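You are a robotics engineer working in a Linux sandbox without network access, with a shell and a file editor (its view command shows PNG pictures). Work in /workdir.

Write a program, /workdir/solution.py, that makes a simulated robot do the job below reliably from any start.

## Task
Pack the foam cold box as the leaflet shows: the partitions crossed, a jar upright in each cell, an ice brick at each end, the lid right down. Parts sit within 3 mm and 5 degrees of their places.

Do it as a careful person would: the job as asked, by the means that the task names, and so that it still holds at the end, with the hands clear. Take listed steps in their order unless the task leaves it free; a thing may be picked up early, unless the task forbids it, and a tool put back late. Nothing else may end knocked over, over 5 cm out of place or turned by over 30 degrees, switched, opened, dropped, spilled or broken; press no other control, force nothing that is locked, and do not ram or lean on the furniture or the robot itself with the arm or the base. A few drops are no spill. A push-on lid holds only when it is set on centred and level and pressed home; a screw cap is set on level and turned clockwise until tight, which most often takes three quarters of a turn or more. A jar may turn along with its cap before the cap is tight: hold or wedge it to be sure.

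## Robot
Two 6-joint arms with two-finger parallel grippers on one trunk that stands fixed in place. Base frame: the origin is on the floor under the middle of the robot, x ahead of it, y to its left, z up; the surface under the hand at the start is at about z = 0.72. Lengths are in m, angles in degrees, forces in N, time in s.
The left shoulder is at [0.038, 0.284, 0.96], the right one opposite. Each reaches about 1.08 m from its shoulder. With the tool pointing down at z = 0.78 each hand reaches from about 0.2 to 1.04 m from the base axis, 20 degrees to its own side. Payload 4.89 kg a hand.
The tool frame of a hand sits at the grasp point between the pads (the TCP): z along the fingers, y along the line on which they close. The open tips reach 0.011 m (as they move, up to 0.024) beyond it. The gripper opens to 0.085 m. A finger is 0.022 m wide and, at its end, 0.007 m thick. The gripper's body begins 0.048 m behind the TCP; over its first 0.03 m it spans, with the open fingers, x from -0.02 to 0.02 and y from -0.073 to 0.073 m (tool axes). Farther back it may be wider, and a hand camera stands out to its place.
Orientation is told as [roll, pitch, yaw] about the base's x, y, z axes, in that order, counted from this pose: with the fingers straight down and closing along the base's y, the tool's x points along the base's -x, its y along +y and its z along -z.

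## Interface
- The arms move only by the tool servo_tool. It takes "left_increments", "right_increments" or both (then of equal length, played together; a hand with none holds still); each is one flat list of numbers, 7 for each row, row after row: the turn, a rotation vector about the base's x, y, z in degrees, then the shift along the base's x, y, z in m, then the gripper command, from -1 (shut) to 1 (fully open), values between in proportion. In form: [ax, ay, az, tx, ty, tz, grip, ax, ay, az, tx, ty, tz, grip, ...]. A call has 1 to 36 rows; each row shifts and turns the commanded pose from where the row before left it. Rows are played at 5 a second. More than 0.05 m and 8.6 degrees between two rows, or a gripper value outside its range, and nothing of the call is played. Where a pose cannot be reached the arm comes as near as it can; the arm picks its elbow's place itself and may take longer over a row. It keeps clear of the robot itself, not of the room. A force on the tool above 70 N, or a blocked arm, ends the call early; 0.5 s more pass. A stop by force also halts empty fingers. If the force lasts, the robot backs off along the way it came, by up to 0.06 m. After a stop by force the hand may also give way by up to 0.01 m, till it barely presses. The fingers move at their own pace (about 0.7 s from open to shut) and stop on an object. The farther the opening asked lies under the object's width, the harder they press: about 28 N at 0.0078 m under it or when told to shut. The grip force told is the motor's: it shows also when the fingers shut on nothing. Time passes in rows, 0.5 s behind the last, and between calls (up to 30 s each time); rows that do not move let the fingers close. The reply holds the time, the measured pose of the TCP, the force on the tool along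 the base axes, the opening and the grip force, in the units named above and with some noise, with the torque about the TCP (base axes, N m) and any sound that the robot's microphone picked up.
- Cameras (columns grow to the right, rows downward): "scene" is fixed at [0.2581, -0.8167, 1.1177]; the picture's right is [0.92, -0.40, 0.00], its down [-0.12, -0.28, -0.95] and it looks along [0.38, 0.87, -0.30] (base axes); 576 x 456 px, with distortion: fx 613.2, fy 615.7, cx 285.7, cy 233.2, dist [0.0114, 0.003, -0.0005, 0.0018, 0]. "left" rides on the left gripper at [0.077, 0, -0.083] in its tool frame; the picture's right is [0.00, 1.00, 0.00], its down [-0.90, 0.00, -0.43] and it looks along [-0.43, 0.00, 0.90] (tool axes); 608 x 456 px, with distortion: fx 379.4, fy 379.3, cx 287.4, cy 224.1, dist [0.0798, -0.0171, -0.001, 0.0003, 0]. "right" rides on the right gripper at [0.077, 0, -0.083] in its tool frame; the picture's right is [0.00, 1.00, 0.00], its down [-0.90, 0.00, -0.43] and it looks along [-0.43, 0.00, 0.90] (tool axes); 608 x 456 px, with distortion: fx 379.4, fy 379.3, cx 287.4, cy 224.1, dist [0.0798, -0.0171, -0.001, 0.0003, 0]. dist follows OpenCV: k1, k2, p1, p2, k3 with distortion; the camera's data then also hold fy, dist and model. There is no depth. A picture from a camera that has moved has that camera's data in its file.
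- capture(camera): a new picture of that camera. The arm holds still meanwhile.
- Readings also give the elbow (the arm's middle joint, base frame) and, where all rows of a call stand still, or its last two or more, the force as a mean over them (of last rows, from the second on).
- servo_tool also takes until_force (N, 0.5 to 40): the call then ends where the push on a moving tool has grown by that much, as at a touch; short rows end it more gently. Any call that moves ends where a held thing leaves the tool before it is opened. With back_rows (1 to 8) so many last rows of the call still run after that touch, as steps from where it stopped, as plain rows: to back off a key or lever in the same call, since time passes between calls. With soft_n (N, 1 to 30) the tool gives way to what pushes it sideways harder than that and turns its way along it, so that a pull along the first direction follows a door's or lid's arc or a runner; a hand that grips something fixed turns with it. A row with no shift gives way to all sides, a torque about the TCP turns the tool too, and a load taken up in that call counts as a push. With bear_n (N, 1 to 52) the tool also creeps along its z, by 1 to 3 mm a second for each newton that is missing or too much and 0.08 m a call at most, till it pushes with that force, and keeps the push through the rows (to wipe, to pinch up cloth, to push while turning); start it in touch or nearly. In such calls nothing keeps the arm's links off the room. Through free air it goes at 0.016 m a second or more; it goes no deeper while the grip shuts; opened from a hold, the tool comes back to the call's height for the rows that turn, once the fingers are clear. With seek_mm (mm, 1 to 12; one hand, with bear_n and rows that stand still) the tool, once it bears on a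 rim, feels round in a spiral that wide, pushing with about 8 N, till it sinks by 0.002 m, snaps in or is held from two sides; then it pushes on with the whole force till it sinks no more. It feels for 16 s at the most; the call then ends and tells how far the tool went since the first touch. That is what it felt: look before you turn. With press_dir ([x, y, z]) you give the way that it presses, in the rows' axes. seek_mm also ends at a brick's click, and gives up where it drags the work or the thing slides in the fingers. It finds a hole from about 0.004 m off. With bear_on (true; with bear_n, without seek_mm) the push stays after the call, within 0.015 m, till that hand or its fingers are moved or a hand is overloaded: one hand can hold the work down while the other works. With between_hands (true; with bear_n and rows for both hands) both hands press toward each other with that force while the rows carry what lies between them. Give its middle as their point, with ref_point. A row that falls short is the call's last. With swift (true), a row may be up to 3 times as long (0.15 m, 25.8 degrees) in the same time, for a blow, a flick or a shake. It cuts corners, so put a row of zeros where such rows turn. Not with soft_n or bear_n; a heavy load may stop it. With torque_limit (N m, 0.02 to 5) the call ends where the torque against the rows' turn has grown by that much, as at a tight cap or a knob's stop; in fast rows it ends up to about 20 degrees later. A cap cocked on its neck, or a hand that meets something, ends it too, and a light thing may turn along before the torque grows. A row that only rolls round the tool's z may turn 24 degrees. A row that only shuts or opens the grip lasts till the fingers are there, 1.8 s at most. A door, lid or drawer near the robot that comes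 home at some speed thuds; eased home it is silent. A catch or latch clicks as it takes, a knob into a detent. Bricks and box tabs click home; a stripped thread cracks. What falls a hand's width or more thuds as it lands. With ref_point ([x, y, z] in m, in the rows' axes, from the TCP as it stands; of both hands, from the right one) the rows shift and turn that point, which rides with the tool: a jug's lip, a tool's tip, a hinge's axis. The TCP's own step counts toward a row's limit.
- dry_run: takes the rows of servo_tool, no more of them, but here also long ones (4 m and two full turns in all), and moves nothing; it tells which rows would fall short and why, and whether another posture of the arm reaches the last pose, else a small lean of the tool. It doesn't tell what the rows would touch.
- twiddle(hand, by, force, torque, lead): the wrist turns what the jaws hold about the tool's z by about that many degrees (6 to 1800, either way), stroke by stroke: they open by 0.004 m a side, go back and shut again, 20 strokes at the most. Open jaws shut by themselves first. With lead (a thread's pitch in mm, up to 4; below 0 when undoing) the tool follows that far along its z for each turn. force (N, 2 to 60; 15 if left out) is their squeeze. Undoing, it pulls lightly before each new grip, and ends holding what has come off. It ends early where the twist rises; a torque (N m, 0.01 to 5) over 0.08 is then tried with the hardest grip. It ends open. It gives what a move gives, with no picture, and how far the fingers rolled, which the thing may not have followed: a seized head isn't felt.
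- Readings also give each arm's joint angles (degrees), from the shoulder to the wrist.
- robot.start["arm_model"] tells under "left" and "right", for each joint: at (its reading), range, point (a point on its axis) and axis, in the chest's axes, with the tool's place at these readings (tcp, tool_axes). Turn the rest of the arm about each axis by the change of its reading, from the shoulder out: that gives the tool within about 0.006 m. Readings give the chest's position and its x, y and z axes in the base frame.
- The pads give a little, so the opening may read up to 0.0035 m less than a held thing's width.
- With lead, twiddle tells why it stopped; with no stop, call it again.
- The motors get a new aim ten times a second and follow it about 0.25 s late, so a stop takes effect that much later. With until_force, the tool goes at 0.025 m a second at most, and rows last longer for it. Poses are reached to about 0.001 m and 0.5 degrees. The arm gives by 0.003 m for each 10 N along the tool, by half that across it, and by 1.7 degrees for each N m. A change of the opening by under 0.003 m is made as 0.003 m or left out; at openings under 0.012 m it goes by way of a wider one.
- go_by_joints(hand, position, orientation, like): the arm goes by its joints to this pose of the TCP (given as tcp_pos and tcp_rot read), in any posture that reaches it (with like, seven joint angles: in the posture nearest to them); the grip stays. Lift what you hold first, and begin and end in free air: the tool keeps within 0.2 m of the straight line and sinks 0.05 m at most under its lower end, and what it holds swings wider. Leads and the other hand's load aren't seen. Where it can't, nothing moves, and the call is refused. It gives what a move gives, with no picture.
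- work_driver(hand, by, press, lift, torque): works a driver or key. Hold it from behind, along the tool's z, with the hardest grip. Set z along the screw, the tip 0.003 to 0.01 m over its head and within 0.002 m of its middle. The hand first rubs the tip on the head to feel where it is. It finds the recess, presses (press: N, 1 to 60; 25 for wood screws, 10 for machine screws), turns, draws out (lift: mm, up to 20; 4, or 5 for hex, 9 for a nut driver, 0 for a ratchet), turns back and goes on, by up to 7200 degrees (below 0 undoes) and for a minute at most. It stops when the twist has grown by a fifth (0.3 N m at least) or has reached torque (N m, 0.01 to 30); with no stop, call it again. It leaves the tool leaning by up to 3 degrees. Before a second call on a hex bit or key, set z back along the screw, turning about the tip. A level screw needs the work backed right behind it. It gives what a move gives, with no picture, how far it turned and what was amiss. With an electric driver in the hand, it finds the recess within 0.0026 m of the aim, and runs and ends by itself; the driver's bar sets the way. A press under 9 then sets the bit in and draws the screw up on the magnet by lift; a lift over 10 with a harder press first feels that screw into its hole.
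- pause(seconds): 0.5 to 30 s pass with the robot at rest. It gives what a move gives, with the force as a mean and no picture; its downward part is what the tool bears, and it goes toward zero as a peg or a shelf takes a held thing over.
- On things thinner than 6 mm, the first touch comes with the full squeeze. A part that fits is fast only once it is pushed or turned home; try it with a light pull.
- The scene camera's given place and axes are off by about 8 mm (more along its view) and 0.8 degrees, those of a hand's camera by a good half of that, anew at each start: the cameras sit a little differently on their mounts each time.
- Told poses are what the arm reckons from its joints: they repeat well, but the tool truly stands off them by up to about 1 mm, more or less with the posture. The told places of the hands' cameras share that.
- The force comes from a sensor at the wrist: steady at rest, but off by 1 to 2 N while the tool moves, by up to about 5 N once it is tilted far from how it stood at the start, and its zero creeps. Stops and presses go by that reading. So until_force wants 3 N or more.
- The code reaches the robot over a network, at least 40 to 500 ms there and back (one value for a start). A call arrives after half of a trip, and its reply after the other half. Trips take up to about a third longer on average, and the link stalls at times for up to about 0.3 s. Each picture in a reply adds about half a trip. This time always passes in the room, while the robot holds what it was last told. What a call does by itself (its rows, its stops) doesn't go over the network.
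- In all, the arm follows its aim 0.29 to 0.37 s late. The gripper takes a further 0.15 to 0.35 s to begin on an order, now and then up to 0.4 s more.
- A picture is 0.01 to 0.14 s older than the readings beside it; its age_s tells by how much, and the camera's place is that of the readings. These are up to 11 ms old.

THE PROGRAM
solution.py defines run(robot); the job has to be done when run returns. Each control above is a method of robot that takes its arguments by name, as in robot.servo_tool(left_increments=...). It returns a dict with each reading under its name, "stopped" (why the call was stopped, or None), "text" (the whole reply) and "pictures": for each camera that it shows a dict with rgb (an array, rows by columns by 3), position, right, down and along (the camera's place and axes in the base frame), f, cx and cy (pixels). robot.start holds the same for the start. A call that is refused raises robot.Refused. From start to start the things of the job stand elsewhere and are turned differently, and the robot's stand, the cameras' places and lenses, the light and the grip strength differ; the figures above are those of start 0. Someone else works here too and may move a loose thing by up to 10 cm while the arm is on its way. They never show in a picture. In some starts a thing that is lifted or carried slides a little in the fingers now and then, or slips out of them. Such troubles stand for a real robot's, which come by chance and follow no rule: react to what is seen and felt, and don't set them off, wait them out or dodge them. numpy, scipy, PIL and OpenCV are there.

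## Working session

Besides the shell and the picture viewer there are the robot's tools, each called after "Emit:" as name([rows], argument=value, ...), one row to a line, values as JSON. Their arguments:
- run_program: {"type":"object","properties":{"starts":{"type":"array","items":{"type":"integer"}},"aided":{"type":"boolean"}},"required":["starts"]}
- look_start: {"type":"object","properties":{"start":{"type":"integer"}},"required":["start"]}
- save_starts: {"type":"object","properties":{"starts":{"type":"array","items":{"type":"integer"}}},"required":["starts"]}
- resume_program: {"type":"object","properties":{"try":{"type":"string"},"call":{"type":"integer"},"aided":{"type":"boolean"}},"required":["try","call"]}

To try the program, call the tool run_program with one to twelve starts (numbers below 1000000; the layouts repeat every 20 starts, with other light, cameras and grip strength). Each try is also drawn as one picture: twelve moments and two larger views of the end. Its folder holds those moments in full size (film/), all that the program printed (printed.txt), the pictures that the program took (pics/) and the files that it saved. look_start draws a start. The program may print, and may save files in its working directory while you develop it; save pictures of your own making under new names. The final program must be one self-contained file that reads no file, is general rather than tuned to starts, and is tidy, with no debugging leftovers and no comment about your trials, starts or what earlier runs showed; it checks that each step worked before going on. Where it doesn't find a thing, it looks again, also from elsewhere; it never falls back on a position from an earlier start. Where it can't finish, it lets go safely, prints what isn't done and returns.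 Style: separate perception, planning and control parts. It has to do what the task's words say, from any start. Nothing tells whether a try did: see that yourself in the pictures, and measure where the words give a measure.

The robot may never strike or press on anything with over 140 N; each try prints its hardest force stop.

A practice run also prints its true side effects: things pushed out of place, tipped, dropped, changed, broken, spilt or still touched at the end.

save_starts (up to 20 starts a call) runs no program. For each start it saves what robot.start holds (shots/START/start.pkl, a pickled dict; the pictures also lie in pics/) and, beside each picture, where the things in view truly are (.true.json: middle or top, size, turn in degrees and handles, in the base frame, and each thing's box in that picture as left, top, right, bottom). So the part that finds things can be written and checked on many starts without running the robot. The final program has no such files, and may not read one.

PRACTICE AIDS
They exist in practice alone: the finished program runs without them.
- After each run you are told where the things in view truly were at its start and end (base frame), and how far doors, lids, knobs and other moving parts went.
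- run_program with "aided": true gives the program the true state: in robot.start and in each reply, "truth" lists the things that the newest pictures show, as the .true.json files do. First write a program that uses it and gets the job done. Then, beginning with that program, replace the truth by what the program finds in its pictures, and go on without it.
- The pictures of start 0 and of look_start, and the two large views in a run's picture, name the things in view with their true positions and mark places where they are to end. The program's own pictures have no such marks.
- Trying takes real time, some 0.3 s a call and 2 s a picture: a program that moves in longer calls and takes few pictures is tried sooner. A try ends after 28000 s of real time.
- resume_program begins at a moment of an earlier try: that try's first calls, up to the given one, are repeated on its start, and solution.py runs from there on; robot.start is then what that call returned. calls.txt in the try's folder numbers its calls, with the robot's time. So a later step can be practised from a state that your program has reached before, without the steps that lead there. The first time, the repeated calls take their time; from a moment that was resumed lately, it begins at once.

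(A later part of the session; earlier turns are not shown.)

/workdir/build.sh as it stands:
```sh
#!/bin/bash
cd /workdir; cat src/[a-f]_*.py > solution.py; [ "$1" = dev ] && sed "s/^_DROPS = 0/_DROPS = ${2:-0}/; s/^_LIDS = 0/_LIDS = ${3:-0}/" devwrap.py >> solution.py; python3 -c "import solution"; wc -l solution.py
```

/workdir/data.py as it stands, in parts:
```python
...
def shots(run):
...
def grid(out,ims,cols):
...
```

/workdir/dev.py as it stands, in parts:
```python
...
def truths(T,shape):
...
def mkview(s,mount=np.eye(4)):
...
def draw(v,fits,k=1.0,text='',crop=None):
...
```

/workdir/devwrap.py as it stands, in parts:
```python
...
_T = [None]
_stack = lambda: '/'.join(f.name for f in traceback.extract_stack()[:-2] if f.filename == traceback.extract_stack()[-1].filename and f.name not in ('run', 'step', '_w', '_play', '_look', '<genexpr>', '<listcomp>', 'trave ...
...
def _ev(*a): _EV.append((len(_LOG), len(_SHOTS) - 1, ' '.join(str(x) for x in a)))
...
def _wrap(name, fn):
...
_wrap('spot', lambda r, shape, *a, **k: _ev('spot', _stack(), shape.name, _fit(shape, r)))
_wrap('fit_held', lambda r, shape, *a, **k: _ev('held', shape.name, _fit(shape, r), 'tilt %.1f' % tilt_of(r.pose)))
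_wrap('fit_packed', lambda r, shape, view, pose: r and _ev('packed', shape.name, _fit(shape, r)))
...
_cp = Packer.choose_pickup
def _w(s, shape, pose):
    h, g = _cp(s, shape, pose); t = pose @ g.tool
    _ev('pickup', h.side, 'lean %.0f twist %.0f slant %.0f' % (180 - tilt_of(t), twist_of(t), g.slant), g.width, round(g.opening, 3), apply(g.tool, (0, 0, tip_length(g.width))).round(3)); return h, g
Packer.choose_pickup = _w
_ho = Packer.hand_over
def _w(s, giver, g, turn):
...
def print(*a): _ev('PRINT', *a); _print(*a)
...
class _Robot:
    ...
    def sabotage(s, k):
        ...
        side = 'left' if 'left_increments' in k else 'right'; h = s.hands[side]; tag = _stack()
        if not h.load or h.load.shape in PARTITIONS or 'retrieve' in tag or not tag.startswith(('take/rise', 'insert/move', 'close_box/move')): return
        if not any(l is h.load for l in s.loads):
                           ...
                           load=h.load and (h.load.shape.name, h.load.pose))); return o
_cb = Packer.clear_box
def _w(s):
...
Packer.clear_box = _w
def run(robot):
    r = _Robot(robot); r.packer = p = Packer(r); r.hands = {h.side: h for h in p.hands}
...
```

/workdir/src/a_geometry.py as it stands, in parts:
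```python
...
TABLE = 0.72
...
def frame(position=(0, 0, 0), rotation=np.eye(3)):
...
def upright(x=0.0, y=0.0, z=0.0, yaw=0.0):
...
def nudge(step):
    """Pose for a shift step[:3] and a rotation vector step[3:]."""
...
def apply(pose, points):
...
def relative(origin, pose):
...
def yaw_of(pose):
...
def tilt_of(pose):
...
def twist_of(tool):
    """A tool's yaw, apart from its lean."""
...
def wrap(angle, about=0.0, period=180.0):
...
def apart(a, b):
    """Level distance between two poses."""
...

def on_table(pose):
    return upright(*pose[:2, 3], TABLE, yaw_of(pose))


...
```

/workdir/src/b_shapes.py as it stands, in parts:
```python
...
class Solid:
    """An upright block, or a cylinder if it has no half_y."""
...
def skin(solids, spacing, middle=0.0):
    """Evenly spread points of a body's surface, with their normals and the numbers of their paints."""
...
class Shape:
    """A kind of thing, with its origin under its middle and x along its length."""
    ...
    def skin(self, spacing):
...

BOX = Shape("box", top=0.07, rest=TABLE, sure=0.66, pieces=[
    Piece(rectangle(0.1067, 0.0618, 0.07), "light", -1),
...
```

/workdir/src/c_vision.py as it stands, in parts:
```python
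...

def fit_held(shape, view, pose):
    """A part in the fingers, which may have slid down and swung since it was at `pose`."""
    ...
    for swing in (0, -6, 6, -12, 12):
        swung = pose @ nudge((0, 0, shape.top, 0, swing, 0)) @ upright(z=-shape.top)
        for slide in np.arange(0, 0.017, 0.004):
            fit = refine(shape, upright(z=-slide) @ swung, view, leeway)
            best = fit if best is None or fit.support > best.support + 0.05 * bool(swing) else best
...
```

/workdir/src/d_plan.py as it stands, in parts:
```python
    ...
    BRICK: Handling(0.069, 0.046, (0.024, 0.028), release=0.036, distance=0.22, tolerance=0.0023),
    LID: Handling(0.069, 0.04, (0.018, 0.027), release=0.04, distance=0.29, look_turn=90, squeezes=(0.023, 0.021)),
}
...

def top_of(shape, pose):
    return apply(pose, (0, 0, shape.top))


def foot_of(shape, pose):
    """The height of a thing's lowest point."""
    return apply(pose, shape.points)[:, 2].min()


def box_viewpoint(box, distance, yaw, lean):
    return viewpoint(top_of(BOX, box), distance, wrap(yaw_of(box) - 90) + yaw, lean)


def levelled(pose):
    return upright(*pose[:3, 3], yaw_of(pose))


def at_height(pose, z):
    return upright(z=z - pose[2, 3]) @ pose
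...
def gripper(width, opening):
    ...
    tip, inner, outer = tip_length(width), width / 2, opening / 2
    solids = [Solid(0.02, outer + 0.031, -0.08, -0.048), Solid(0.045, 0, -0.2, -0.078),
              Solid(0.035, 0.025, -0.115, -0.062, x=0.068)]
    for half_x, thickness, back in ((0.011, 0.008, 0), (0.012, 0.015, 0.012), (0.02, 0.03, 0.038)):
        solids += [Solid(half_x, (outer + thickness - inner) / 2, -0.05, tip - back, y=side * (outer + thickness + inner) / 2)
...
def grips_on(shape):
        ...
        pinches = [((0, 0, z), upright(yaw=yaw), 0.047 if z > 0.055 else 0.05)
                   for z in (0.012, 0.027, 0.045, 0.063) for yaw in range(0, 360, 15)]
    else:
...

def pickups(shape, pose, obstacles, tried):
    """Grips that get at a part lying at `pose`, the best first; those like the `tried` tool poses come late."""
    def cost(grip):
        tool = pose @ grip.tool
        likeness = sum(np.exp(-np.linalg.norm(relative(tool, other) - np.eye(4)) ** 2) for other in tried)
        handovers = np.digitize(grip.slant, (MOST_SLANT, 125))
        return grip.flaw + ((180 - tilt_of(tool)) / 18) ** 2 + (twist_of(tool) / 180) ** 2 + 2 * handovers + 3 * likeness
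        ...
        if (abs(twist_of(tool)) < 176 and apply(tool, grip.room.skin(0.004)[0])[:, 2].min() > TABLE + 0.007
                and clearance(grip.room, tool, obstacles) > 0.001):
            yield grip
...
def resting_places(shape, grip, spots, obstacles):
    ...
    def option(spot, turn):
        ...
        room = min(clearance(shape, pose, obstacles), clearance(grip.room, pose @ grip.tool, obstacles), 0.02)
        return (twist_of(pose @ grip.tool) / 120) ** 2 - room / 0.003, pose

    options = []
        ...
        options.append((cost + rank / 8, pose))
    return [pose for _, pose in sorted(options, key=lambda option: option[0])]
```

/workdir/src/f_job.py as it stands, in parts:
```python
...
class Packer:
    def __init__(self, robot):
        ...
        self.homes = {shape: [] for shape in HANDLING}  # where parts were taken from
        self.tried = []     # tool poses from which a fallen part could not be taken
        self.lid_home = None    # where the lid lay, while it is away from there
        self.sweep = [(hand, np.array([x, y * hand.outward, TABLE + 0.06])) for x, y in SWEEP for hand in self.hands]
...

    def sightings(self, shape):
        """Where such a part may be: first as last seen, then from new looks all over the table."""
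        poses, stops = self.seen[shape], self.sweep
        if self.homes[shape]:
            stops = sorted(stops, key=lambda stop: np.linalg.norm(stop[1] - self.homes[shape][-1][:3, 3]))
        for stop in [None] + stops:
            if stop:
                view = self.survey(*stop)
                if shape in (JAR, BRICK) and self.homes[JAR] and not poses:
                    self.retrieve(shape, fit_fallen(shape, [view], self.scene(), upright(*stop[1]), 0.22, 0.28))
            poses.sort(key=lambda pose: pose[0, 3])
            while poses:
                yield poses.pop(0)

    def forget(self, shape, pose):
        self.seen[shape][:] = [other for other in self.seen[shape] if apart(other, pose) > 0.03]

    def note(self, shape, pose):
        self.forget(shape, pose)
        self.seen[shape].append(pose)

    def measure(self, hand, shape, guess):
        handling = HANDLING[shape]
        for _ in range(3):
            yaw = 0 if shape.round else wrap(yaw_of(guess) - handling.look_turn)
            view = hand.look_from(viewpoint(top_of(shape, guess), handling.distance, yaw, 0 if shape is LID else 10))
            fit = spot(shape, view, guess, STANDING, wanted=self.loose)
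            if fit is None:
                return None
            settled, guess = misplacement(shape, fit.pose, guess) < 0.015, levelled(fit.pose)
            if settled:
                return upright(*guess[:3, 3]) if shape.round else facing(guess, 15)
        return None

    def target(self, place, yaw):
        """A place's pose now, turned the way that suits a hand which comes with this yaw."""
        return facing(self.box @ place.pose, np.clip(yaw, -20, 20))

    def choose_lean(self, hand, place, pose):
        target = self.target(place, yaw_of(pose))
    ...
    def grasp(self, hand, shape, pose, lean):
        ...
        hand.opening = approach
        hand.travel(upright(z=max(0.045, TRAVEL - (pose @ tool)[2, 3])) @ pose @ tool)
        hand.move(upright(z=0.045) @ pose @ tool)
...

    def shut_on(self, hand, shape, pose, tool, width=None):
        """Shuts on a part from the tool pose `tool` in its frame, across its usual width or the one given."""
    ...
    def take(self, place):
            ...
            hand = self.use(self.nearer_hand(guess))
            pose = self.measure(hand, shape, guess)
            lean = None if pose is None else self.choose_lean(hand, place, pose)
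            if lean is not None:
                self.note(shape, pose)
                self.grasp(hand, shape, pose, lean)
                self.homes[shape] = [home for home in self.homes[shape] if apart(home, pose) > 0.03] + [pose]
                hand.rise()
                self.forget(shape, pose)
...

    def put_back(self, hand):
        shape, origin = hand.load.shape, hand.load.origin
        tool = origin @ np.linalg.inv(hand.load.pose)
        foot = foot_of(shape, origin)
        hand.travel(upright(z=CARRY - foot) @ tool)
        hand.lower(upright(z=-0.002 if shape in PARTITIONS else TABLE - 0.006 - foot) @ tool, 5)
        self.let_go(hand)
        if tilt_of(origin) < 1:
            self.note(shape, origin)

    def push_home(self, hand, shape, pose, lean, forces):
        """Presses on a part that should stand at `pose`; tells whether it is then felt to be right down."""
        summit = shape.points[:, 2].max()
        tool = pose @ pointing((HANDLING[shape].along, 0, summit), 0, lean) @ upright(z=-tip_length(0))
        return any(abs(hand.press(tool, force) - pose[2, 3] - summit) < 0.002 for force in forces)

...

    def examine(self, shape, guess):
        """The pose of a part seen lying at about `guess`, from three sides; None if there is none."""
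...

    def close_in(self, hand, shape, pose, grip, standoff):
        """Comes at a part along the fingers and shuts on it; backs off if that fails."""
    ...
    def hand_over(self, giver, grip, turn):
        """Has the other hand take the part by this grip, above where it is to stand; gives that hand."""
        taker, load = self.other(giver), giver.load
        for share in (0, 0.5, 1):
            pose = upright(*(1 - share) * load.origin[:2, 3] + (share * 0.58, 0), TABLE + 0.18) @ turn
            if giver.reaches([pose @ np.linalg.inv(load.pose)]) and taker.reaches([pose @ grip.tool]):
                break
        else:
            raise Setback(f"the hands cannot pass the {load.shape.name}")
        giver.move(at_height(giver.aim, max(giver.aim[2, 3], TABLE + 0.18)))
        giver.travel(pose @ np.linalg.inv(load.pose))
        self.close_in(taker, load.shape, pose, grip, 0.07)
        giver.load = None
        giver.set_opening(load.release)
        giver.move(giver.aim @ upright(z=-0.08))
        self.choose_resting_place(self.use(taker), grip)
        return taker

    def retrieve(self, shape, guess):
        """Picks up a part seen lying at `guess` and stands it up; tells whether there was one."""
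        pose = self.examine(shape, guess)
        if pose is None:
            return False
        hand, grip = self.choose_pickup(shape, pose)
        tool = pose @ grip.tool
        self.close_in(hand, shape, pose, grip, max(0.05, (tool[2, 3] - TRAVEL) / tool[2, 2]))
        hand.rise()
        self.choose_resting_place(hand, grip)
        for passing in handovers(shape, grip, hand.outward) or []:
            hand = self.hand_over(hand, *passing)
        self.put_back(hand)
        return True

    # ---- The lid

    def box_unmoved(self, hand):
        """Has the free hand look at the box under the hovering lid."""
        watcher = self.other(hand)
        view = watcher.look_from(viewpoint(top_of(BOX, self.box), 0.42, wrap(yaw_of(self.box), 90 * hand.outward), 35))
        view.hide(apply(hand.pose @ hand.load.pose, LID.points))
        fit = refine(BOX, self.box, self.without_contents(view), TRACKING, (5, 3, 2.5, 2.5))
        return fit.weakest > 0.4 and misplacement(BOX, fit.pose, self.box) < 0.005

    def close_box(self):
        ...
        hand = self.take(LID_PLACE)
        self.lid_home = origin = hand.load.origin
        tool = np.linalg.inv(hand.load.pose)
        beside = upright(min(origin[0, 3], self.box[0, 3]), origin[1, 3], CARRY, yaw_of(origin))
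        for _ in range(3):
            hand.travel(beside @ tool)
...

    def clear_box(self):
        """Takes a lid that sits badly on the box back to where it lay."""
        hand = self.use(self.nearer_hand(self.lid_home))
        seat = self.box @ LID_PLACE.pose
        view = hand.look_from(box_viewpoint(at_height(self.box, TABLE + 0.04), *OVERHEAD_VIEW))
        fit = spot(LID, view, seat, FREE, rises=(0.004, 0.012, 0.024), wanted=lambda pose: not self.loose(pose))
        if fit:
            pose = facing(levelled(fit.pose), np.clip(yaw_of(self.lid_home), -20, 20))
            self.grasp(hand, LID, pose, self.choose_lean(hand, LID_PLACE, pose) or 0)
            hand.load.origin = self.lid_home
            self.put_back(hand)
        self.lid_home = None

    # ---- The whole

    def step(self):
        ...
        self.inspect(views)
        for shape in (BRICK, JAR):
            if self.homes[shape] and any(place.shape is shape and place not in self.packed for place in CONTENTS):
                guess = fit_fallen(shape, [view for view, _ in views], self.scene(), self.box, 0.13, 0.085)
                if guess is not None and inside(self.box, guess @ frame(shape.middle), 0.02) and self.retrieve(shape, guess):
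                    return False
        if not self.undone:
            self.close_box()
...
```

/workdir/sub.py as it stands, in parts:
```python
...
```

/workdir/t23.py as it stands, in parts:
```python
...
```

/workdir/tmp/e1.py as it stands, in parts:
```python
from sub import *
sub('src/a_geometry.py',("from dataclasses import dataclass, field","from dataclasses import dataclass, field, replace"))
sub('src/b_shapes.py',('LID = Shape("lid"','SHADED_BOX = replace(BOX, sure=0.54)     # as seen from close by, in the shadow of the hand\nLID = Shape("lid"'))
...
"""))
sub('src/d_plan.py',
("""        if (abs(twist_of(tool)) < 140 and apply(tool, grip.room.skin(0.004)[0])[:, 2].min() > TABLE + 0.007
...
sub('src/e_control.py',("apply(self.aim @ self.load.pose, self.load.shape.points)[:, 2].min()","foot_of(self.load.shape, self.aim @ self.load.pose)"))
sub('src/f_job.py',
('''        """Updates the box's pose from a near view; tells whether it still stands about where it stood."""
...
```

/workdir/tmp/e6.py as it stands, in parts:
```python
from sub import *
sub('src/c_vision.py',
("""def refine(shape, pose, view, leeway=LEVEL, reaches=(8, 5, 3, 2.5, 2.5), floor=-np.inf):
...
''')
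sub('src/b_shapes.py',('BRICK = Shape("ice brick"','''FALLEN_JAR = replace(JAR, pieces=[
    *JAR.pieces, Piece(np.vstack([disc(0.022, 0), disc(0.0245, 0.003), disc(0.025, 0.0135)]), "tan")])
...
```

```bash
cd /workdir && cp -r src tmp/src_017 && cat > tmp/ed1.py <<'EOF'
from sub import *
sub('src/a_geometry.py',
('''def on_table(pose):''','''def alike(a, b):
    """1 for equal poses, falling toward 0 as they differ by more than 0.03 m or 40 degrees."""
    change = relative(a, b)
    angle = np.degrees(Rotation.from_matrix(change[:3, :3]).magnitude())
    return np.exp(-(np.linalg.norm(change[:3, 3]) / 0.03) ** 2 - (angle / 40) ** 2)


def on_table(pose):'''))
sub('src/b_shapes.py',
('''BOX = Shape("box"''','''def top_of(shape, pose):
    return apply(pose, (0, 0, shape.top))


def foot_of(shape, pose):
    """The height of a thing's lowest point."""
    return apply(pose, shape.points)[:, 2].min()


def tipped(shape, pose, roll, pitch):
    """The pose turned about the middle of the thing's top."""
    return pose @ nudge((0, 0, shape.top, roll, pitch, 0)) @ upright(z=-shape.top)


BOX = Shape("box"'''))
sub('src/c_vision.py',
('''        swung = pose @ nudge((0, 0, shape.top, 0, swing, 0)) @ upright(z=-shape.top)
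''',''),
('upright(z=-slide) @ swung','upright(z=-slide) @ tipped(shape, pose, 0, swing)'),
('''def fit_held(''','''def find_lid(views, centre, radius):
    """The lid's pose, whether it lies level or leans on something; None if it doesn't show."""
    def plausible(fit, view):
        face = view.project(apply(fit.pose, LID.skin(0.008)[0] * (0.8, 0.8, 0) + (0, 0, LID.top)))
        return (-0.008 < foot_of(LID, fit.pose) - TABLE < 0.09 and tilt_of(fit.pose) < 42 and fit.visible > 0.5
                and np.mean(sample(view.paints[0], face[:, None]) < -0.3) < 0.05 and convincing(LID, fit, view))

    leeway = (0.02, 0.02, 0.02, 12, 12, 8)
    for view in views:
        rough = [fit.pose for rise in (0, 0.05) for fit in detect(LID, view, centre, radius, rest=LID.rest + rise, most=4)]
        fits = [refine(LID, tipped(LID, pose, *lean), view, leeway, (20, 12, 8, 5, 3, 2.5, 2.5))
                for pose in rough for lean in ((0, 0), (0, 15), (0, -15), (20, 0), (-20, 0))]
        for fit in sorted(fits, key=lambda fit: -fit.support * np.sqrt(fit.visible)):
            if plausible(fit, view):
                others = [other for other in views if other is not view]
                pose = refine(LID, fit.pose, view, leeway, (12, 8, 5, 3, 2.5, 2.5), more_views=others).pose
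                return levelled(pose) if tilt_of(pose) < 1 else pose
    return None


def fit_held('''))
between('src/d_plan.py','def top_of(','def box_viewpoint','')
sub('src/d_plan.py',
('''def levelled(pose):
    return upright(*pose[:3, 3], yaw_of(pose))


''',''),
('''    LID: Handling(0.069, 0.04, (0.018, 0.027), release=0.04, distance=0.29, look_turn=90, squeezes=(0.023, 0.021)),''',
 '''    LID: Handling(0.069, 0.04, (0.016, 0.026), release=0.04, distance=0.32, look_turn=90, squeezes=(0.02, 0.018)),'''),
('''    solids = [Solid(0.02, outer + 0.031, -0.08, -0.048),''','''    solids = [Solid(0.02, max(outer + 0.031, 0.062), -0.08, -0.048),'''),
('((0.011, 0.008, 0), (0.012, 0.015, 0.012), (0.02, 0.03, 0.038))','((0.011, 0.0075, 0), (0.011, 0.0135, 0.007), (0.02, 0.032, 0.039))'),
('for z in (0.012, 0.027, 0.045, 0.063) for yaw','for z in (0.007, 0.016, 0.028, 0.045, 0.063) for yaw'),
('''        likeness = sum(np.exp(-np.linalg.norm(relative(tool, other) - np.eye(4)) ** 2) for other in tried)
''','''        likeness = sum(alike(tool, other) for other in tried)
'''),
('''def pickups(shape, pose, obstacles, tried):
    """Grips that get at a part lying at `pose`, the best first; those like the `tried` tool poses come late."""''',
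'''def unhindered(shape, pose, obstacles, tried):
    """A standing part's pose, turned if it is round, so that the usual grip passes its neighbours; None if it can't."""
    room = gripper(HANDLING[shape].widths[0], HANDLING[shape].approach)
    for yaw in (0, 90, 45, -45) if shape.round else (0,):
        tool = pose @ upright(yaw=yaw) @ tool_on_part(shape, 0)
        if clearance(room, tool, obstacles) > 0.002 and all(alike(tool, other) < 0.5 for other in tried):
            return pose @ upright(yaw=yaw)
    return None


def pickups(shape, pose, obstacles, tried, margin):
    """Grips that get at a part lying at `pose`, the best first; those like the `tried` tool poses come late."""'''),
('clearance(grip.room, tool, obstacles) > 0.001)','clearance(grip.room, tool, obstacles) > margin)'),
('''        return (twist_of(pose @ grip.tool) / 120) ** 2 - room / 0.003, pose
''','''        return (twist_of(pose @ grip.tool) / 120) ** 2 - room / 0.003 if room > 0.003 else np.inf, pose
'''),
('''    return [pose for _, pose in sorted(options, key=lambda option: option[0])]''','''    return [pose for cost, pose in sorted(options, key=lambda option: option[0]) if cost < np.inf]'''))
sub('src/a_geometry.py',('''def on_table(pose):''','''def levelled(pose):
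    return upright(*pose[:3, 3], yaw_of(pose))


def on_table(pose):'''))

F='src/f_job.py'
between(F,'    def sightings(self','    def forget(','''    def sightings(self, shape):
        """Where such a part may be: first as last seen, then from new looks all over the table."""
        poses, stops = self.seen[shape], self.sweep
        if self.homes[shape]:
            stops = sorted(stops, key=lambda stop: np.linalg.norm(stop[1] - self.homes[shape][-1][:3, 3]))
        for stop in [None] + stops:
            if stop:
                view = self.survey(*stop)
                if not poses:
                    self.seek_fallen(shape, view, stop[1])
            poses.sort(key=lambda pose: pose[0, 3])
            while poses:
                yield poses.pop(0)

    def seek_fallen(self, shape, view, point):
        """Notes a lid that lies askew in this view, or stands up a jar or brick that lies there."""
        if shape is LID:
            pose = find_lid([view], point, 0.28)
            if pose is not None:
                self.note(LID, pose)
        elif shape in (JAR, BRICK):
            pose = self.examine(shape, fit_fallen(shape, [view], self.scene(), upright(*point), 0.22, 0.28, loose=True))
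            if pose is not None:
                self.stand_up(shape, pose)

''')
between(F,'    def measure(self','    def target(','''    def measure(self, hand, shape, guess):
        """A part's pose from close by, following it if it is not quite at `guess`; None if it isn't seen."""
        handling = HANDLING[shape]
        for _ in range(3):
            station = top_of(shape, guess), handling.distance, 0 if shape.round else wrap(yaw_of(guess) - handling.look_turn)
            if shape is LID:
                pose = find_lid([hand.look_from(viewpoint(*station, lean)) for lean in (0, -28)], guess[:3, 3], 0.16)
            else:
                fit = spot(shape, hand.look_from(viewpoint(*station, 10)), guess, STANDING, wanted=self.loose)
                pose = fit and levelled(fit.pose)
            if pose is None:
                return None
            if misplacement(shape, pose, guess) < 0.015:
                return upright(*pose[:3, 3]) if shape.round else facing(pose, 15)
            guess = pose
        return None

''')
between(F,'        hand.travel(upright(z=max(0.045','    def shut_on(','''        hand.travel(pose @ upright(z=max(0.045, TRAVEL - (pose @ tool)[2, 3])) @ tool)
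        hand.move(pose @ upright(z=0.045) @ tool)
        fit = refine(shape, pose, hand.look(), (0.0007, 0.002, 0.0007, 0.02, 0.02, 1.0), (5, 3, 2.5, 2.5))
        if fit.support < 0.45 or misplacement(shape, fit.pose, pose) > 0.005:
            raise Setback(f"the {shape.name} is no longer where it was")
        hand.move(fit.pose @ upright(z=0.04) @ tool)
        if not hand.feel_toward(fit.pose @ tool, 6):
            self.tried.append(fit.pose @ tool)
            raise Setback(f"the fingers met something on the way to the {shape.name}")
        self.shut_on(hand, shape, fit.pose, tool)

''')
sub(F,('''            pose = self.measure(hand, shape, guess)
            lean = None''','''            pose = self.measure(hand, shape, guess)
            if pose is not None and shape in (JAR, BRICK):
                self.forget(shape, pose)
                standing, pose = pose, unhindered(shape, pose, self.obstacles(), self.tried)
                if pose is None:
                    self.stand_up(shape, standing)
            lean = None'''))
between(F,'    def put_back(','    def push_home(','''    def put_back(self, hand):
        """Sets the load down at its origin, or on a free spot if something is in the way there."""
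        load, shape = hand.load, hand.load.shape
        others = (pose for pose in self.resting_poses(hand) if apart(pose, load.origin) > 0.03) if shape in (JAR, BRICK) else ()
        for pose in itertools.islice(itertools.chain([load.origin], others), 4):
            tool, foot = pose @ np.linalg.inv(load.pose), foot_of(shape, pose)
            hand.travel(upright(z=CARRY - foot) @ tool)
            hand.lower(upright(z=-0.002 if shape in PARTITIONS else TABLE - 0.006 - foot) @ tool, 5)
            if foot_of(shape, hand.pose @ load.pose) < foot + 0.025:
                break
        self.let_go(hand)
        if shape is LID or tilt_of(pose) < 1:
            self.note(shape, pose)

''')
between(F,'    def examine(','    def close_in(','''    def obstacles(self):
        return cloud(self.scene(), 0.004)[0]

    def examine(self, shape, guess):
        """The pose of a part seen lying at about `guess`, from three sides; None if there is none."""
        for _ in range(2):
            if guess is None:
                break
            hand, centre = self.use(self.nearer_hand(guess)), apply(guess, shape.middle)
            views = [hand.look_from(viewpoint(centre, *station)) for station in FALLEN_VIEWS]
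            guess = fit_fallen(shape, views, self.scene(), upright(*centre), 0.05, 0.05, self.loose(upright(*centre)))
            if guess is not None and np.linalg.norm(apply(guess, shape.middle) - centre) < 0.05:
                return sharpen(shape, guess, views)
        return None

    def choose_pickup(self, shape, pose):
        """A hand and its grip: if possible one from which the part can be stood up, else any that shifts it."""
        near = self.nearer_hand(pose)
        for margin in (0.001, -0.002):
            grips = list(itertools.islice(pickups(shape, pose, self.obstacles(), self.tried, margin), 80))
            for hand, choosy in ((near, True), (self.other(near), True), (near, False)):
                usable = (grip for grip in grips if not choosy or handovers(shape, grip, hand.outward) is not None)
                for grip in itertools.islice(usable, 8):
                    if self.use(hand).reaches([upright(z=0.12) @ pose @ grip.tool, pose @ grip.tool]):
                        return hand, grip
        return None, None

    def free_spots(self, shape):
        """Where there may be room for a part: where others were taken from, beside those and in front of the box."""
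        def amid(*shapes):
            return np.mean([home[:3, 3] for kind in shapes for home in self.homes[kind]], axis=0)

        spots = list(self.homes[shape])
        if self.homes[JAR]:
            spots += [upright(*amid(JAR), yaw) for yaw in (0, 90)]
        front = min(home[0, 3] for homes in self.homes.values() for home in homes)
        spots += [upright(x, self.box[1, 3] + y, TABLE, 90) for x in (front, front - 0.03) for y in (-0.04, 0.04)]
        rack = upright(*amid(*PARTITIONS), yaw_of(self.homes[SHORT_CARD][0]))
        return spots + [rack @ upright(x, 0, 0, 90) for x in (-0.1, 0.1)]

    def resting_poses(self, hand):
        """Where the hand can set its jar or brick down, the best first."""
        shape, grip = hand.load.shape, Grip(np.linalg.inv(hand.load.pose), hand.width, hand.load.release, 0)
        for pose in resting_places(shape, grip, self.free_spots(shape), self.obstacles()):
            if hand.reaches([upright(z=CARRY - TABLE) @ pose @ grip.tool, pose @ grip.tool]):
                yield pose

    def choose_resting_place(self, hand):
        pose = next(self.resting_poses(hand), None)
        if pose is None:
            raise Setback(f"there is no room for the {hand.load.shape.name}")
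        hand.load.origin = pose

''')
between(F,'        taker, load = self.other(giver)','    # ---- The lid','''        taker, load = self.other(giver), giver.load
        giver.move(at_height(giver.aim, max(giver.aim[2, 3], TABLE + 0.18)))
        for share in (0, 0.5, 1):
            pose = upright(*(1 - share) * load.origin[:2, 3] + (share * 0.58, 0), TABLE + 0.18) @ turn
            if giver.reaches([pose @ np.linalg.inv(load.pose)]):
                giver.travel(pose @ np.linalg.inv(load.pose))
                if taker.reaches([pose @ grip.tool]):
                    break
        else:
            raise Setback(f"the hands cannot pass the {load.shape.name}")
        self.close_in(taker, load.shape, pose, grip, 0.07)
        giver.load = None
        giver.set_opening(load.release)
        giver.move(giver.aim @ upright(z=-0.08))
        self.choose_resting_place(self.use(taker))
        return taker

    def stand_up(self, shape, pose):
        """Picks up a part that lies at `pose` and stands it on a free spot; tells whether it could be got at."""
        hand, grip = self.choose_pickup(shape, pose)
        if hand is None:
            return False
        tool = pose @ grip.tool
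        self.close_in(hand, shape, pose, grip, max(0.05, (tool[2, 3] - TRAVEL) / tool[2, 2]))
        hand.rise()
        self.choose_resting_place(hand)
        for passing in handovers(shape, grip, hand.outward) or []:
            hand = self.hand_over(hand, *passing)
        self.put_back(hand)
        return True

    def empty_out(self, views):
        """Takes out a jar or brick that has fallen into the box or against it; tells whether there was one."""
        for shape in (BRICK, JAR):
            if self.homes[shape] and any(place.shape is shape and place not in self.packed for place in CONTENTS):
                guess = fit_fallen(shape, views, self.scene(), self.box, 0.13, 0.085, loose=False)
                near = guess is not None and inside(self.box, guess @ frame(shape.middle), 0.02)
                pose = self.examine(shape, guess) if near else None
                if pose is not None:
                    if not self.stand_up(shape, pose):
                        raise Setback(f"the fallen {shape.name} cannot be got at")
                    return True
        return False

''')
between(F,'        for shape in (BRICK, JAR):\n            if self.homes[shape] and any(place.shape is shape and place not in self.packed for place in CONTENTS):\n                guess = fit_fallen(shape, [view','        if not self.undone:','''        if self.empty_out([view for view, _ in views]):
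            return False
''')
sub(F,('''        self.lid_home = origin = hand.load.origin
''','''        origin = hand.load.origin
        if self.lid_home is None:
            self.lid_home = origin
'''),
("# where the lid lay, while it is away from there","# where the lid lay when it was first taken"),
("# tool poses from which a fallen part could not be taken","# tool poses from which a part could not be taken"))
between(F,'    def clear_box(','    # ---- The whole','''    def clear_box(self):
        """Takes a lid that has come to lie on or against the box back to where it lay at first."""
        hand, seat = self.use(self.nearer_hand(self.lid_home)), self.box @ LID_PLACE.pose
        pose = self.measure(hand, LID, frame(0.25 * (self.lid_home[:3, 3] - seat[:3, 3])) @ seat)
        if pose is None:
            return
        self.seen[LID][:] = [pose]
        if apart(pose, self.lid_home) > 0.03 and clearance(LID, pose, cloud([(BOX, self.box)], 0.004)[0]) < 0.03:
            self.grasp(hand, LID, pose, self.choose_lean(hand, LID_PLACE, pose) or 0)
            self.seen[LID].clear()
            hand.load.origin = facing(self.lid_home, np.clip(yaw_of(pose), -20, 20))
            self.put_back(hand)

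''')
sub('devwrap.py',("    h, g = _cp(s, shape, pose); t = pose @ g.tool\n","    h, g = _cp(s, shape, pose)\n    if h is None: _ev('pickup none'); return h, g\n    t = pose @ g.tool\n"),
("'retrieve' in tag","'stand_up' in tag"),
("_wrap('fit_held',","""def _lid(r, views, *a):
    T = [t for t in _T[0] or [] if t['name'] == 'foam lid']
    _ev('lid', _stack(), len(views), r is not None and (apply(r, (0, 0, .03)).round(3), round(tilt_of(r), 1), T and (((apply(r, (0, 0, .03)) - T[0]['centre']) * 1000).round(1), round(wrap(yaw_of(r) - T[0]['yaw']), 1))), T and T[0]['tilt'])
_wrap('find_lid', _lid)
_wrap('fit_held',"""))
between('devwrap.py','_cb = Packer.clear_box','def run(robot)','')
EOF
PYTHONPATH=. python3 tmp/ed1.py && ./build.sh dev
```

```text
1832 solution.py
```

```bash
cd /workdir && cat > t26.py <<'EOF'
from t24 import aim,CASES
from dev import *
import sys,multiprocessing as mp
def job(a):
    run,ks,d,rad=a
    S=[shots(run)[k] for k in ks]; V=[mkview(s,s['mount']) for s in S]; T=[t for t in S[0]['truth'] if t['name']=='foam lid']
    t0=time.time(); p=find_lid(V,aim(S[0],d),rad)
    vis=T and judge(LID,truths(T,LID)[0],V[0]).visible
    h='%s %s %s vis %s '%(run[5:],ks,S[0]['name'][-24:],vis and round(vis,2))
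    if p is None: return h+('none' if not vis or vis<.6 else 'MISSED')
    if not T or np.linalg.norm(apply(p,(0,0,.03))-T[0]['centre'])>.02: return h+'FALSE %s %.0f'%(p[:3,3].round(3),tilt_of(p))
    t=T[0]; return h+'err %s yaw %.1f tilt %.1f/%d %.1fs'%(((apply(p,(0,0,.03))-t['centre'])*1000).round(1),wrap(yaw_of(p)-t['yaw']),tilt_of(p),t['tilt'],time.time()-t0)
if __name__=='__main__':
    if sys.argv[1]=='pairs':
        A=[('runs/017_start%d'%st,[k,k+2],.42,.16) for st,k in CASES]
        for r in sorted(glob.glob('runs/01[167]_*')):
            A+=[(r,[k],.29,.16) for k,s in enumerate(shots(r)) if 'close_box/take/measure' in s['name']][:1]
    else:
        A=[];seen=set()
        for r in sorted(glob.glob('runs/01[17]_*')):
            for k,s in enumerate(shots(r)):
                key=(r,s['side'],tuple(s['tcp'][:2,3].round(1)))
                if 'survey' in s['name'] and key not in seen: seen.add(key); A.append((r,[k],.42,.28))
        print(len(A)); A=A[::int(sys.argv[2])]
    with mp.Pool(2) as P:
        for r in P.imap(job,A): print(r,flush=True)
EOF
OMP_NUM_THREADS=1 python3 t26.py pairs; OMP_NUM_THREADS=1 python3 t26.py survey 1 > tmp/lid_survey.txt; head -1 tmp/lid_survey.txt; grep -c none tmp/lid_survey.txt; grep -c err tmp/lid_survey.txt; grep -E 'FALSE|MISSED' tmp/lid_survey.txt
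```

```text
017_start42 [72, 74] look_from/look vis 1.0 err [-0.6 -0.4  0.5] yaw -0.1 tilt 0.0/0 3.1s
017_start42 [83, 85] look_from/look vis 1.0 err [-0.1 -0.2 -0.1] yaw 0.9 tilt 5.9/6 2.9s
017_start45 [97, 99] look_from/look vis 1.0 err [-0.1 -0.7  0.5] yaw -0.5 tilt 6.0/6 2.9s
017_start46 [151, 153] look_from/look vis 1.0 err [ 0.2 -0.7  0.4] yaw 0.1 tilt 24.3/25 6.1s
017_start49 [97, 99] look_from/look vis 1.0 err [-0.2  1.   0.9] yaw 0.1 tilt 5.6/6 3.1s
017_start50 [94, 96] look_from/look vis 1.0 err [-0.3 -0.1 -0.3] yaw 0.1 tilt 18.4/19 3.0s
017_start53 [120, 122] look_from/look vis 1.0 err [-0.1 -0.1  0.2] yaw 0.2 tilt 0.0/0 3.2s
017_start53 [131, 133] look_from/look vis 1.0 err [ 0.4 -0.8 -0.7] yaw -0.4 tilt 8.5/9 2.7s
011_start31 [71] e/measure/look_from/look vis 1.0 err [ 0.8  0.2 -0.3] yaw 0.6 tilt 0.0/0 2.8s
011_start32 [71] e/measure/look_from/look vis 1.0 err [ 0.5 -0.2 -0. ] yaw 0.7 tilt 0.0/0 2.9s
011_start33 [80] e/measure/look_from/look vis 1.0 err [ 0.4 -0.5 -0.1] yaw 0.3 tilt 0.0/0 2.9s
011_start36 [86] e/measure/look_from/look vis 1.0 err [ 1.2  0.9 -0.2] yaw 0.7 tilt 0.0/0 2.8s
011_start37 [75] e/measure/look_from/look vis 1.0 err [-0.9 -0.   0.2] yaw -0.1 tilt 0.0/0 3.1s
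011_start39 [75] e/measure/look_from/look vis 1.0 err [0.2 0.7 0.4] yaw 0.5 tilt 0.0/0 2.8s
011_start40 [73] e/measure/look_from/look vis 1.0 err [1.3 0.3 0. ] yaw -0.1 tilt 0.0/0 2.9s
011_start41 [71] e/measure/look_from/look vis 1.0 err [ 0.  -0.6  0.1] yaw 0.5 tilt 0.0/0 2.9s
016_start35 [92] e/measure/look_from/look vis 1.0 err [ 1.3  1.7 -0.7] yaw 0.2 tilt 0.0/0 3.0s
016_start38 [103] e/measure/look_from/look vis 1.0 err [ 1.3  0.3 -0.3] yaw 0.0 tilt 0.0/0 2.9s
016_start43 [143] e/measure/look_from/look vis 1.0 err [ 0.1  0.1 -0.1] yaw 0.0 tilt 0.0/0 3.1s
017_start42 [70] e/measure/look_from/look vis 1.0 err [-0.  -0.8  0. ] yaw 0.4 tilt 0.0/0 3.0s
017_start45 [95] e/measure/look_from/look vis 1.0 err [ 0.7  0.  -0.3] yaw 0.7 tilt 0.0/0 3.0s
017_start46 [149] e/measure/look_from/look vis 1.0 err [ 0.2  0.4 -0.1] yaw 0.1 tilt 0.0/0 3.0s
017_start48 [95] e/measure/look_from/look vis 1.0 err [-0.5  0.9  0.7] yaw 0.0 tilt 3.6/4 3.2s
017_start49 [95] e/measure/look_from/look vis 1.0 err [0.6 1.  0.4] yaw 0.2 tilt 0.0/0 3.3s
017_start50 [82] e/measure/look_from/look vis 1.0 err [ 0.5 -0.4 -0.1] yaw 0.7 tilt 0.0/0 3.1s
017_start53 [118] e/measure/look_from/look vis 1.0 err [-0.  -0.5  0.2] yaw 0.4 tilt 0.0/0 3.2s
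130
61
50
011_start30 [29] gs/survey/look_from/look vis 0.0 FALSE [ 0.684 -0.043  0.741] 6
011_start31 [14] gs/survey/look_from/look vis 1.0 MISSED
011_start34 [60] gs/survey/look_from/look vis 0.0 FALSE [ 0.993 -0.15   0.74 ] 8
011_start34 [67] gs/survey/look_from/look vis 0.73 MISSED
011_start38 [82] gs/survey/look_from/look vis 0.87 FALSE [0.704 0.395 0.824] 24
011_start38 [87] gs/survey/look_from/look vis 0.0 FALSE [ 0.805 -0.714  0.812] 3
011_start41 [29] gs/survey/look_from/look vis 0.0 FALSE [ 0.709 -0.009  0.727] 2
017_start44 [29] gs/survey/look_from/look vis 0.0 FALSE [ 0.666 -0.474  0.786] 6
017_start44 [73] gs/survey/look_from/look vis 0.0 FALSE [ 0.967 -0.086  0.788] 14
017_start45 [109] gs/survey/look_from/look vis 0.46 FALSE [ 1.012 -0.087  0.781] 18
017_start45 [116] gs/survey/look_from/look vis 0.29 FALSE [ 0.626 -0.219  0.812] 8
017_start45 [117] gs/survey/look_from/look vis 0.0 FALSE [ 1.004 -0.15   0.79 ] 12
017_start47 [28] gs/survey/look_from/look vis 0.0 FALSE [0.72  0.036 0.729] 2
017_start48 [92] gs/survey/look_from/look vis 0.77 MISSED
017_start49 [83] gs/survey/look_from/look vis 0.0 FALSE [ 0.96  -0.091  0.782] 16
017_start49 [113] gs/survey/look_from/look vis 0.13 FALSE [ 0.631 -0.164  0.821] 8
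017_start52 [29] gs/survey/look_from/look vis 0.0 FALSE [ 0.692 -0.037  0.738] 6
017_start53 [28] gs/survey/look_from/look vis 0.0 FALSE [ 0.667 -0.527  0.777] 8
017_start54 [29] gs/survey/look_from/look vis 0.0 FALSE [ 0.651 -0.083  0.757] 8
```

```bash
cd /workdir && cat > t27.py <<'EOF'
from t24 import aim,CASES
from dev import *
ims=[];acc=[]
X,Y=np.meshgrid(np.arange(-.125,.1251,.001),np.arange(-.08,.0801,.001))
for r in sorted(glob.glob('runs/01[167]_*')):
    for k,s in enumerate(shots(r)):
        if 'close_box/take/measure' in s['name']:
            v=mkview(s,s['mount']); T=truths(s['truth'],LID)[0]; p=refine(LID,T,v,(0.02,0.02,0.02,12,12,8),(20,12,8,5,3,2.5)).pose
            px=v.project(apply(p,np.stack([X,Y,X*0+.045],-1))); b=sample(v.channel('blue'),px); b-=np.median(b); acc.append(b)
            ims.append(cv2.cvtColor(np.uint8(np.clip(b*2000+60,0,255)),cv2.COLOR_GRAY2BGR)); break
m=np.mean(acc,0); ims.append(cv2.cvtColor(np.uint8(np.clip(m*2000+60,0,255)),cv2.COLOR_GRAY2BGR))
grid('tmp/a.png',ims,5)
print((m[:,55:195].mean(1)*1000).round(0)[::2]); print((m[[*range(28,42),*range(119,133)]].mean(0)*1000).round(0)[::4])
EOF
python3 t27.py
```

```text
[ 4.  2. -1. -3. -3. -3. -3. -2. -3. -2. -3. -2. -2.  9. 35. 27. 36. 34.
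 31. 36.  7. -1. -1. -1. -1. -1. -0. -0.  0.  0.  1.  1.  2.  2.  1.  1.
  1.  1.  2.  2.  2.  3.  3.  3.  3.  3.  3.  3.  2.  2.  1.  1.  2.  2.
  1.  1.  1.  1.  1.  3. 19. 37. 34. 38. 34. 33. 28.  6.  0.  0.  0.  0.
  0.  0.  0.  0.  0. -0.  5. 14. 15.]
[10. -5. -3. -1. -0.  0.  0.  1.  1.  1.  2.  1.  1.  1.  1.  1. 12. 27.
 58. 25. 32. 37. 39. 55.  8. 14. 39. 22. 22. 66. 21. 64. 21. 29. 33. 36.
 30. 25. 10. 35. 46. 53. 54. 13. 43. 24. 41. -1. -1. -1. -1. -1. -1. -1.
 -2. -2. -2. -2. -2. -2. -2. -2. 13.]
```

View /workdir/tmp/a.png

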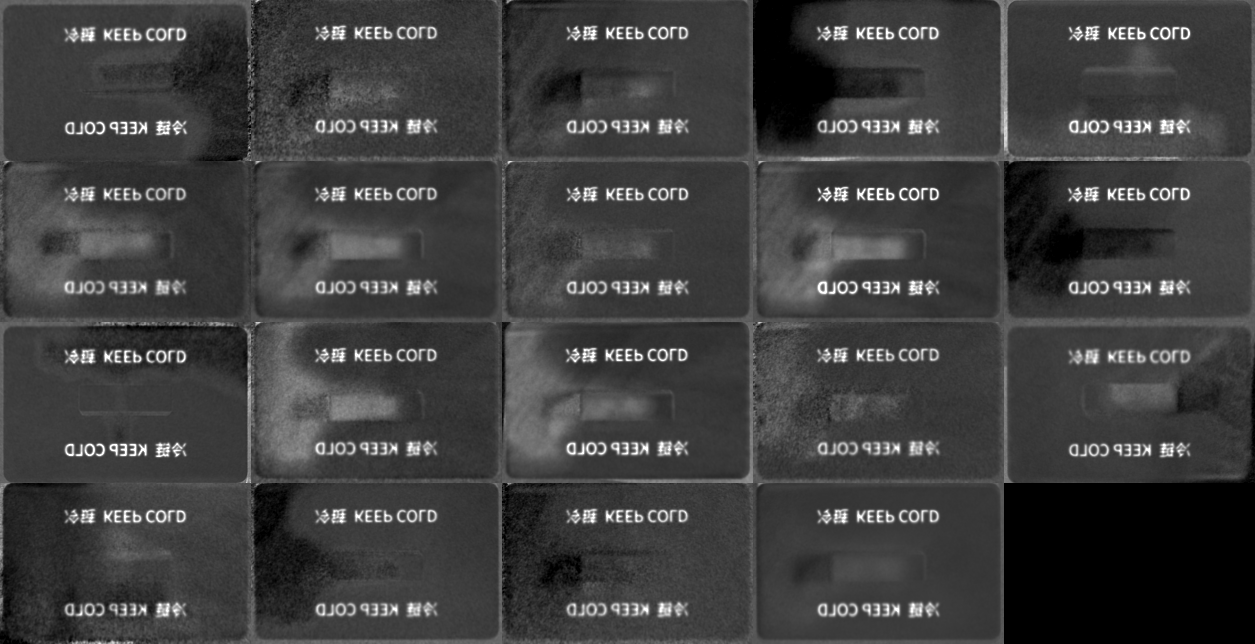

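```bash
cd /workdir && cat > tmp/ed2.py <<'EOF'
from sub import *
between('src/c_vision.py','def find_lid(','def fit_held(','''def lettered(pose, view):
    """Whether the two lines of blue print show on a lid at this pose."""
    x = np.linspace(-0.06, 0.06, 80)[:, None]
    y = np.add.outer(np.add.outer((-0.047, 0.047), (-0.014, 0, 0.014)), np.linspace(-0.004, 0.004, 5))
    points = np.stack(np.broadcast_arrays(x, y[:, :, None], LID.top), -1)
    blue = sample(view.channel("blue"), view.project(apply(pose, points))).reshape(2, 3, 4, -1).mean(axis=3)
    return np.mean(blue[:, 1] - blue[:, ::2].max(axis=1) > 0.01) > 0.7


def find_lid(views, centre, radius):
    """The lid's pose, whether it lies level or leans on something; None if it doesn't show."""
    leeway = (0.02, 0.02, 0.02, 12, 12, 8)
    for view in views:
        rough = [fit.pose for rise in (0, 0.05) for fit in detect(LID, view, centre, radius, rest=LID.rest + rise, most=4)]
        fits = [refine(LID, tipped(LID, pose, *lean), view, leeway, (20, 12, 8, 5, 3, 2.5, 2.5))
                for pose in rough for lean in ((0, 0), (0, 15), (0, -15), (20, 0), (-20, 0))]
        fits = [fit for fit in fits if fit.support > 0.62 and lettered(fit.pose, view)]
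        if fits:
            others = [other for other in views if other is not view]
            pose = max(fits, key=lambda fit: fit.support).pose
            pose = refine(LID, pose, view, leeway, (12, 8, 5, 3, 2.5, 2.5), more_views=others).pose
            return levelled(pose) if tilt_of(pose) < 1 else pose
    return None


''')
EOF
PYTHONPATH=. python3 tmp/ed2.py; OMP_NUM_THREADS=1 python3 t26.py pairs | cut -d' ' -f1-3,6- | head -9;  OMP_NUM_THREADS=1 python3 t26.py survey 1 > tmp/lid_survey.txt; head -1 tmp/lid_survey.txt; grep -c none tmp/lid_survey.txt; grep -c err tmp/lid_survey.txt; grep -E 'FALSE|MISSED' tmp/lid_survey.txt
```

```text
017_start42 [72, 74] 1.0 err [-0.6 -0.4  0.5] yaw -0.1 tilt 0.0/0 2.8s
017_start42 [83, 85] 1.0 err [-0.1 -0.2 -0.1] yaw 0.9 tilt 5.9/6 2.7s
017_start45 [97, 99] 1.0 err [-0.1 -0.7  0.5] yaw -0.5 tilt 6.0/6 2.8s
017_start46 [151, 153] 1.0 err [ 0.2 -0.7  0.4] yaw 0.1 tilt 24.3/25 5.5s
017_start49 [97, 99] 1.0 err [-0.2  1.   0.9] yaw 0.1 tilt 5.6/6 2.8s
017_start50 [94, 96] 1.0 err [-0.3 -0.1 -0.3] yaw 0.1 tilt 18.4/19 2.7s
017_start53 [120, 122] 1.0 err [-0.1 -0.1  0.2] yaw 0.2 tilt 0.0/0 2.8s
017_start53 [131, 133] 1.0 err [ 0.4 -0.8 -0.7] yaw -0.4 tilt 8.5/9 2.9s
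011_start31 [71] e/measure/look_from/look err [ 0.8  0.2 -0.3] yaw 0.6 tilt 0.0/0 2.9s
130
77
48
011_start31 [14] gs/survey/look_from/look vis 1.0 MISSED
011_start34 [63] gs/survey/look_from/look vis 1.0 MISSED
011_start34 [67] gs/survey/look_from/look vis 0.73 FALSE [0.758 0.278 0.702] 4
011_start38 [82] gs/survey/look_from/look vis 0.87 MISSED
017_start45 [120] gs/survey/look_from/look vis 0.0 FALSE [ 0.682 -0.572  0.784] 9
```

```bash
cd /workdir && grep -n "def lettered" -A28 src/c_vision.py | head -40; cat > t28.py <<'EOF'
from t24 import aim
from dev import *
ims=[]
for r,k in (('011_start31',14),('011_start34',63),('011_start34',67),('011_start38',82),('017_start45',120),('017_start48',92)):
    s=shots('runs/'+r)[k]; v=mkview(s,s['mount']); p=find_lid([v],aim(s,.42),.28)
    ims.append(draw(v,[judge(LID,p,v)] if p is not None else [],k=.85,text='%s %d'%(r,k)))
grid('tmp/a.png',ims,3)
EOF
python3 t28.py
```

```text
301:def lettered(pose, view):
302-    """Whether the two lines of blue print show on a lid at this pose."""
303-    x = np.linspace(-0.06, 0.06, 80)[:, None]
304-    y = np.add.outer(np.add.outer((-0.047, 0.047), (-0.014, 0, 0.014)), np.linspace(-0.004, 0.004, 5))
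305-    points = np.stack(np.broadcast_arrays(x, y[:, :, None], LID.top), -1)
306-    blue = sample(view.channel("blue"), view.project(apply(pose, points))).reshape(2, 3, 4, -1).mean(axis=3)
307-    return np.mean(blue[:, 1] - blue[:, ::2].max(axis=1) > 0.01) > 0.7
308-
309-
310-def find_lid(views, centre, radius):
311-    """The lid's pose, whether it lies level or leans on something; None if it doesn't show."""
312-    leeway = (0.02, 0.02, 0.02, 12, 12, 8)
313-    for view in views:
314-        rough = [fit.pose for rise in (0, 0.05) for fit in detect(LID, view, centre, radius, rest=LID.rest + rise, most=4)]
315-        fits = [refine(LID, tipped(LID, pose, *lean), view, leeway, (20, 12, 8, 5, 3, 2.5, 2.5))
316-                for pose in rough for lean in ((0, 0), (0, 15), (0, -15), (20, 0), (-20, 0))]
317-        fits = [fit for fit in fits if fit.support > 0.62 and lettered(fit.pose, view)]
318-        if fits:
319-            others = [other for other in views if other is not view]
320-            pose = max(fits, key=lambda fit: fit.support).pose
321-            pose = refine(LID, pose, view, leeway, (12, 8, 5, 3, 2.5, 2.5), more_views=others).pose
322-            return levelled(pose) if tilt_of(pose) < 1 else pose
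323-    return None
324-
325-
326-def fit_held(shape, view, pose):
327-    """A part in the fingers, which may have slid down and swung since it was at `pose`."""
328-    leeway, best = (0.002, 0.001, 0.004, 0.3, 1.5, 0.5), None
329-    for swing in (0, -6, 6, -12, 12):
```

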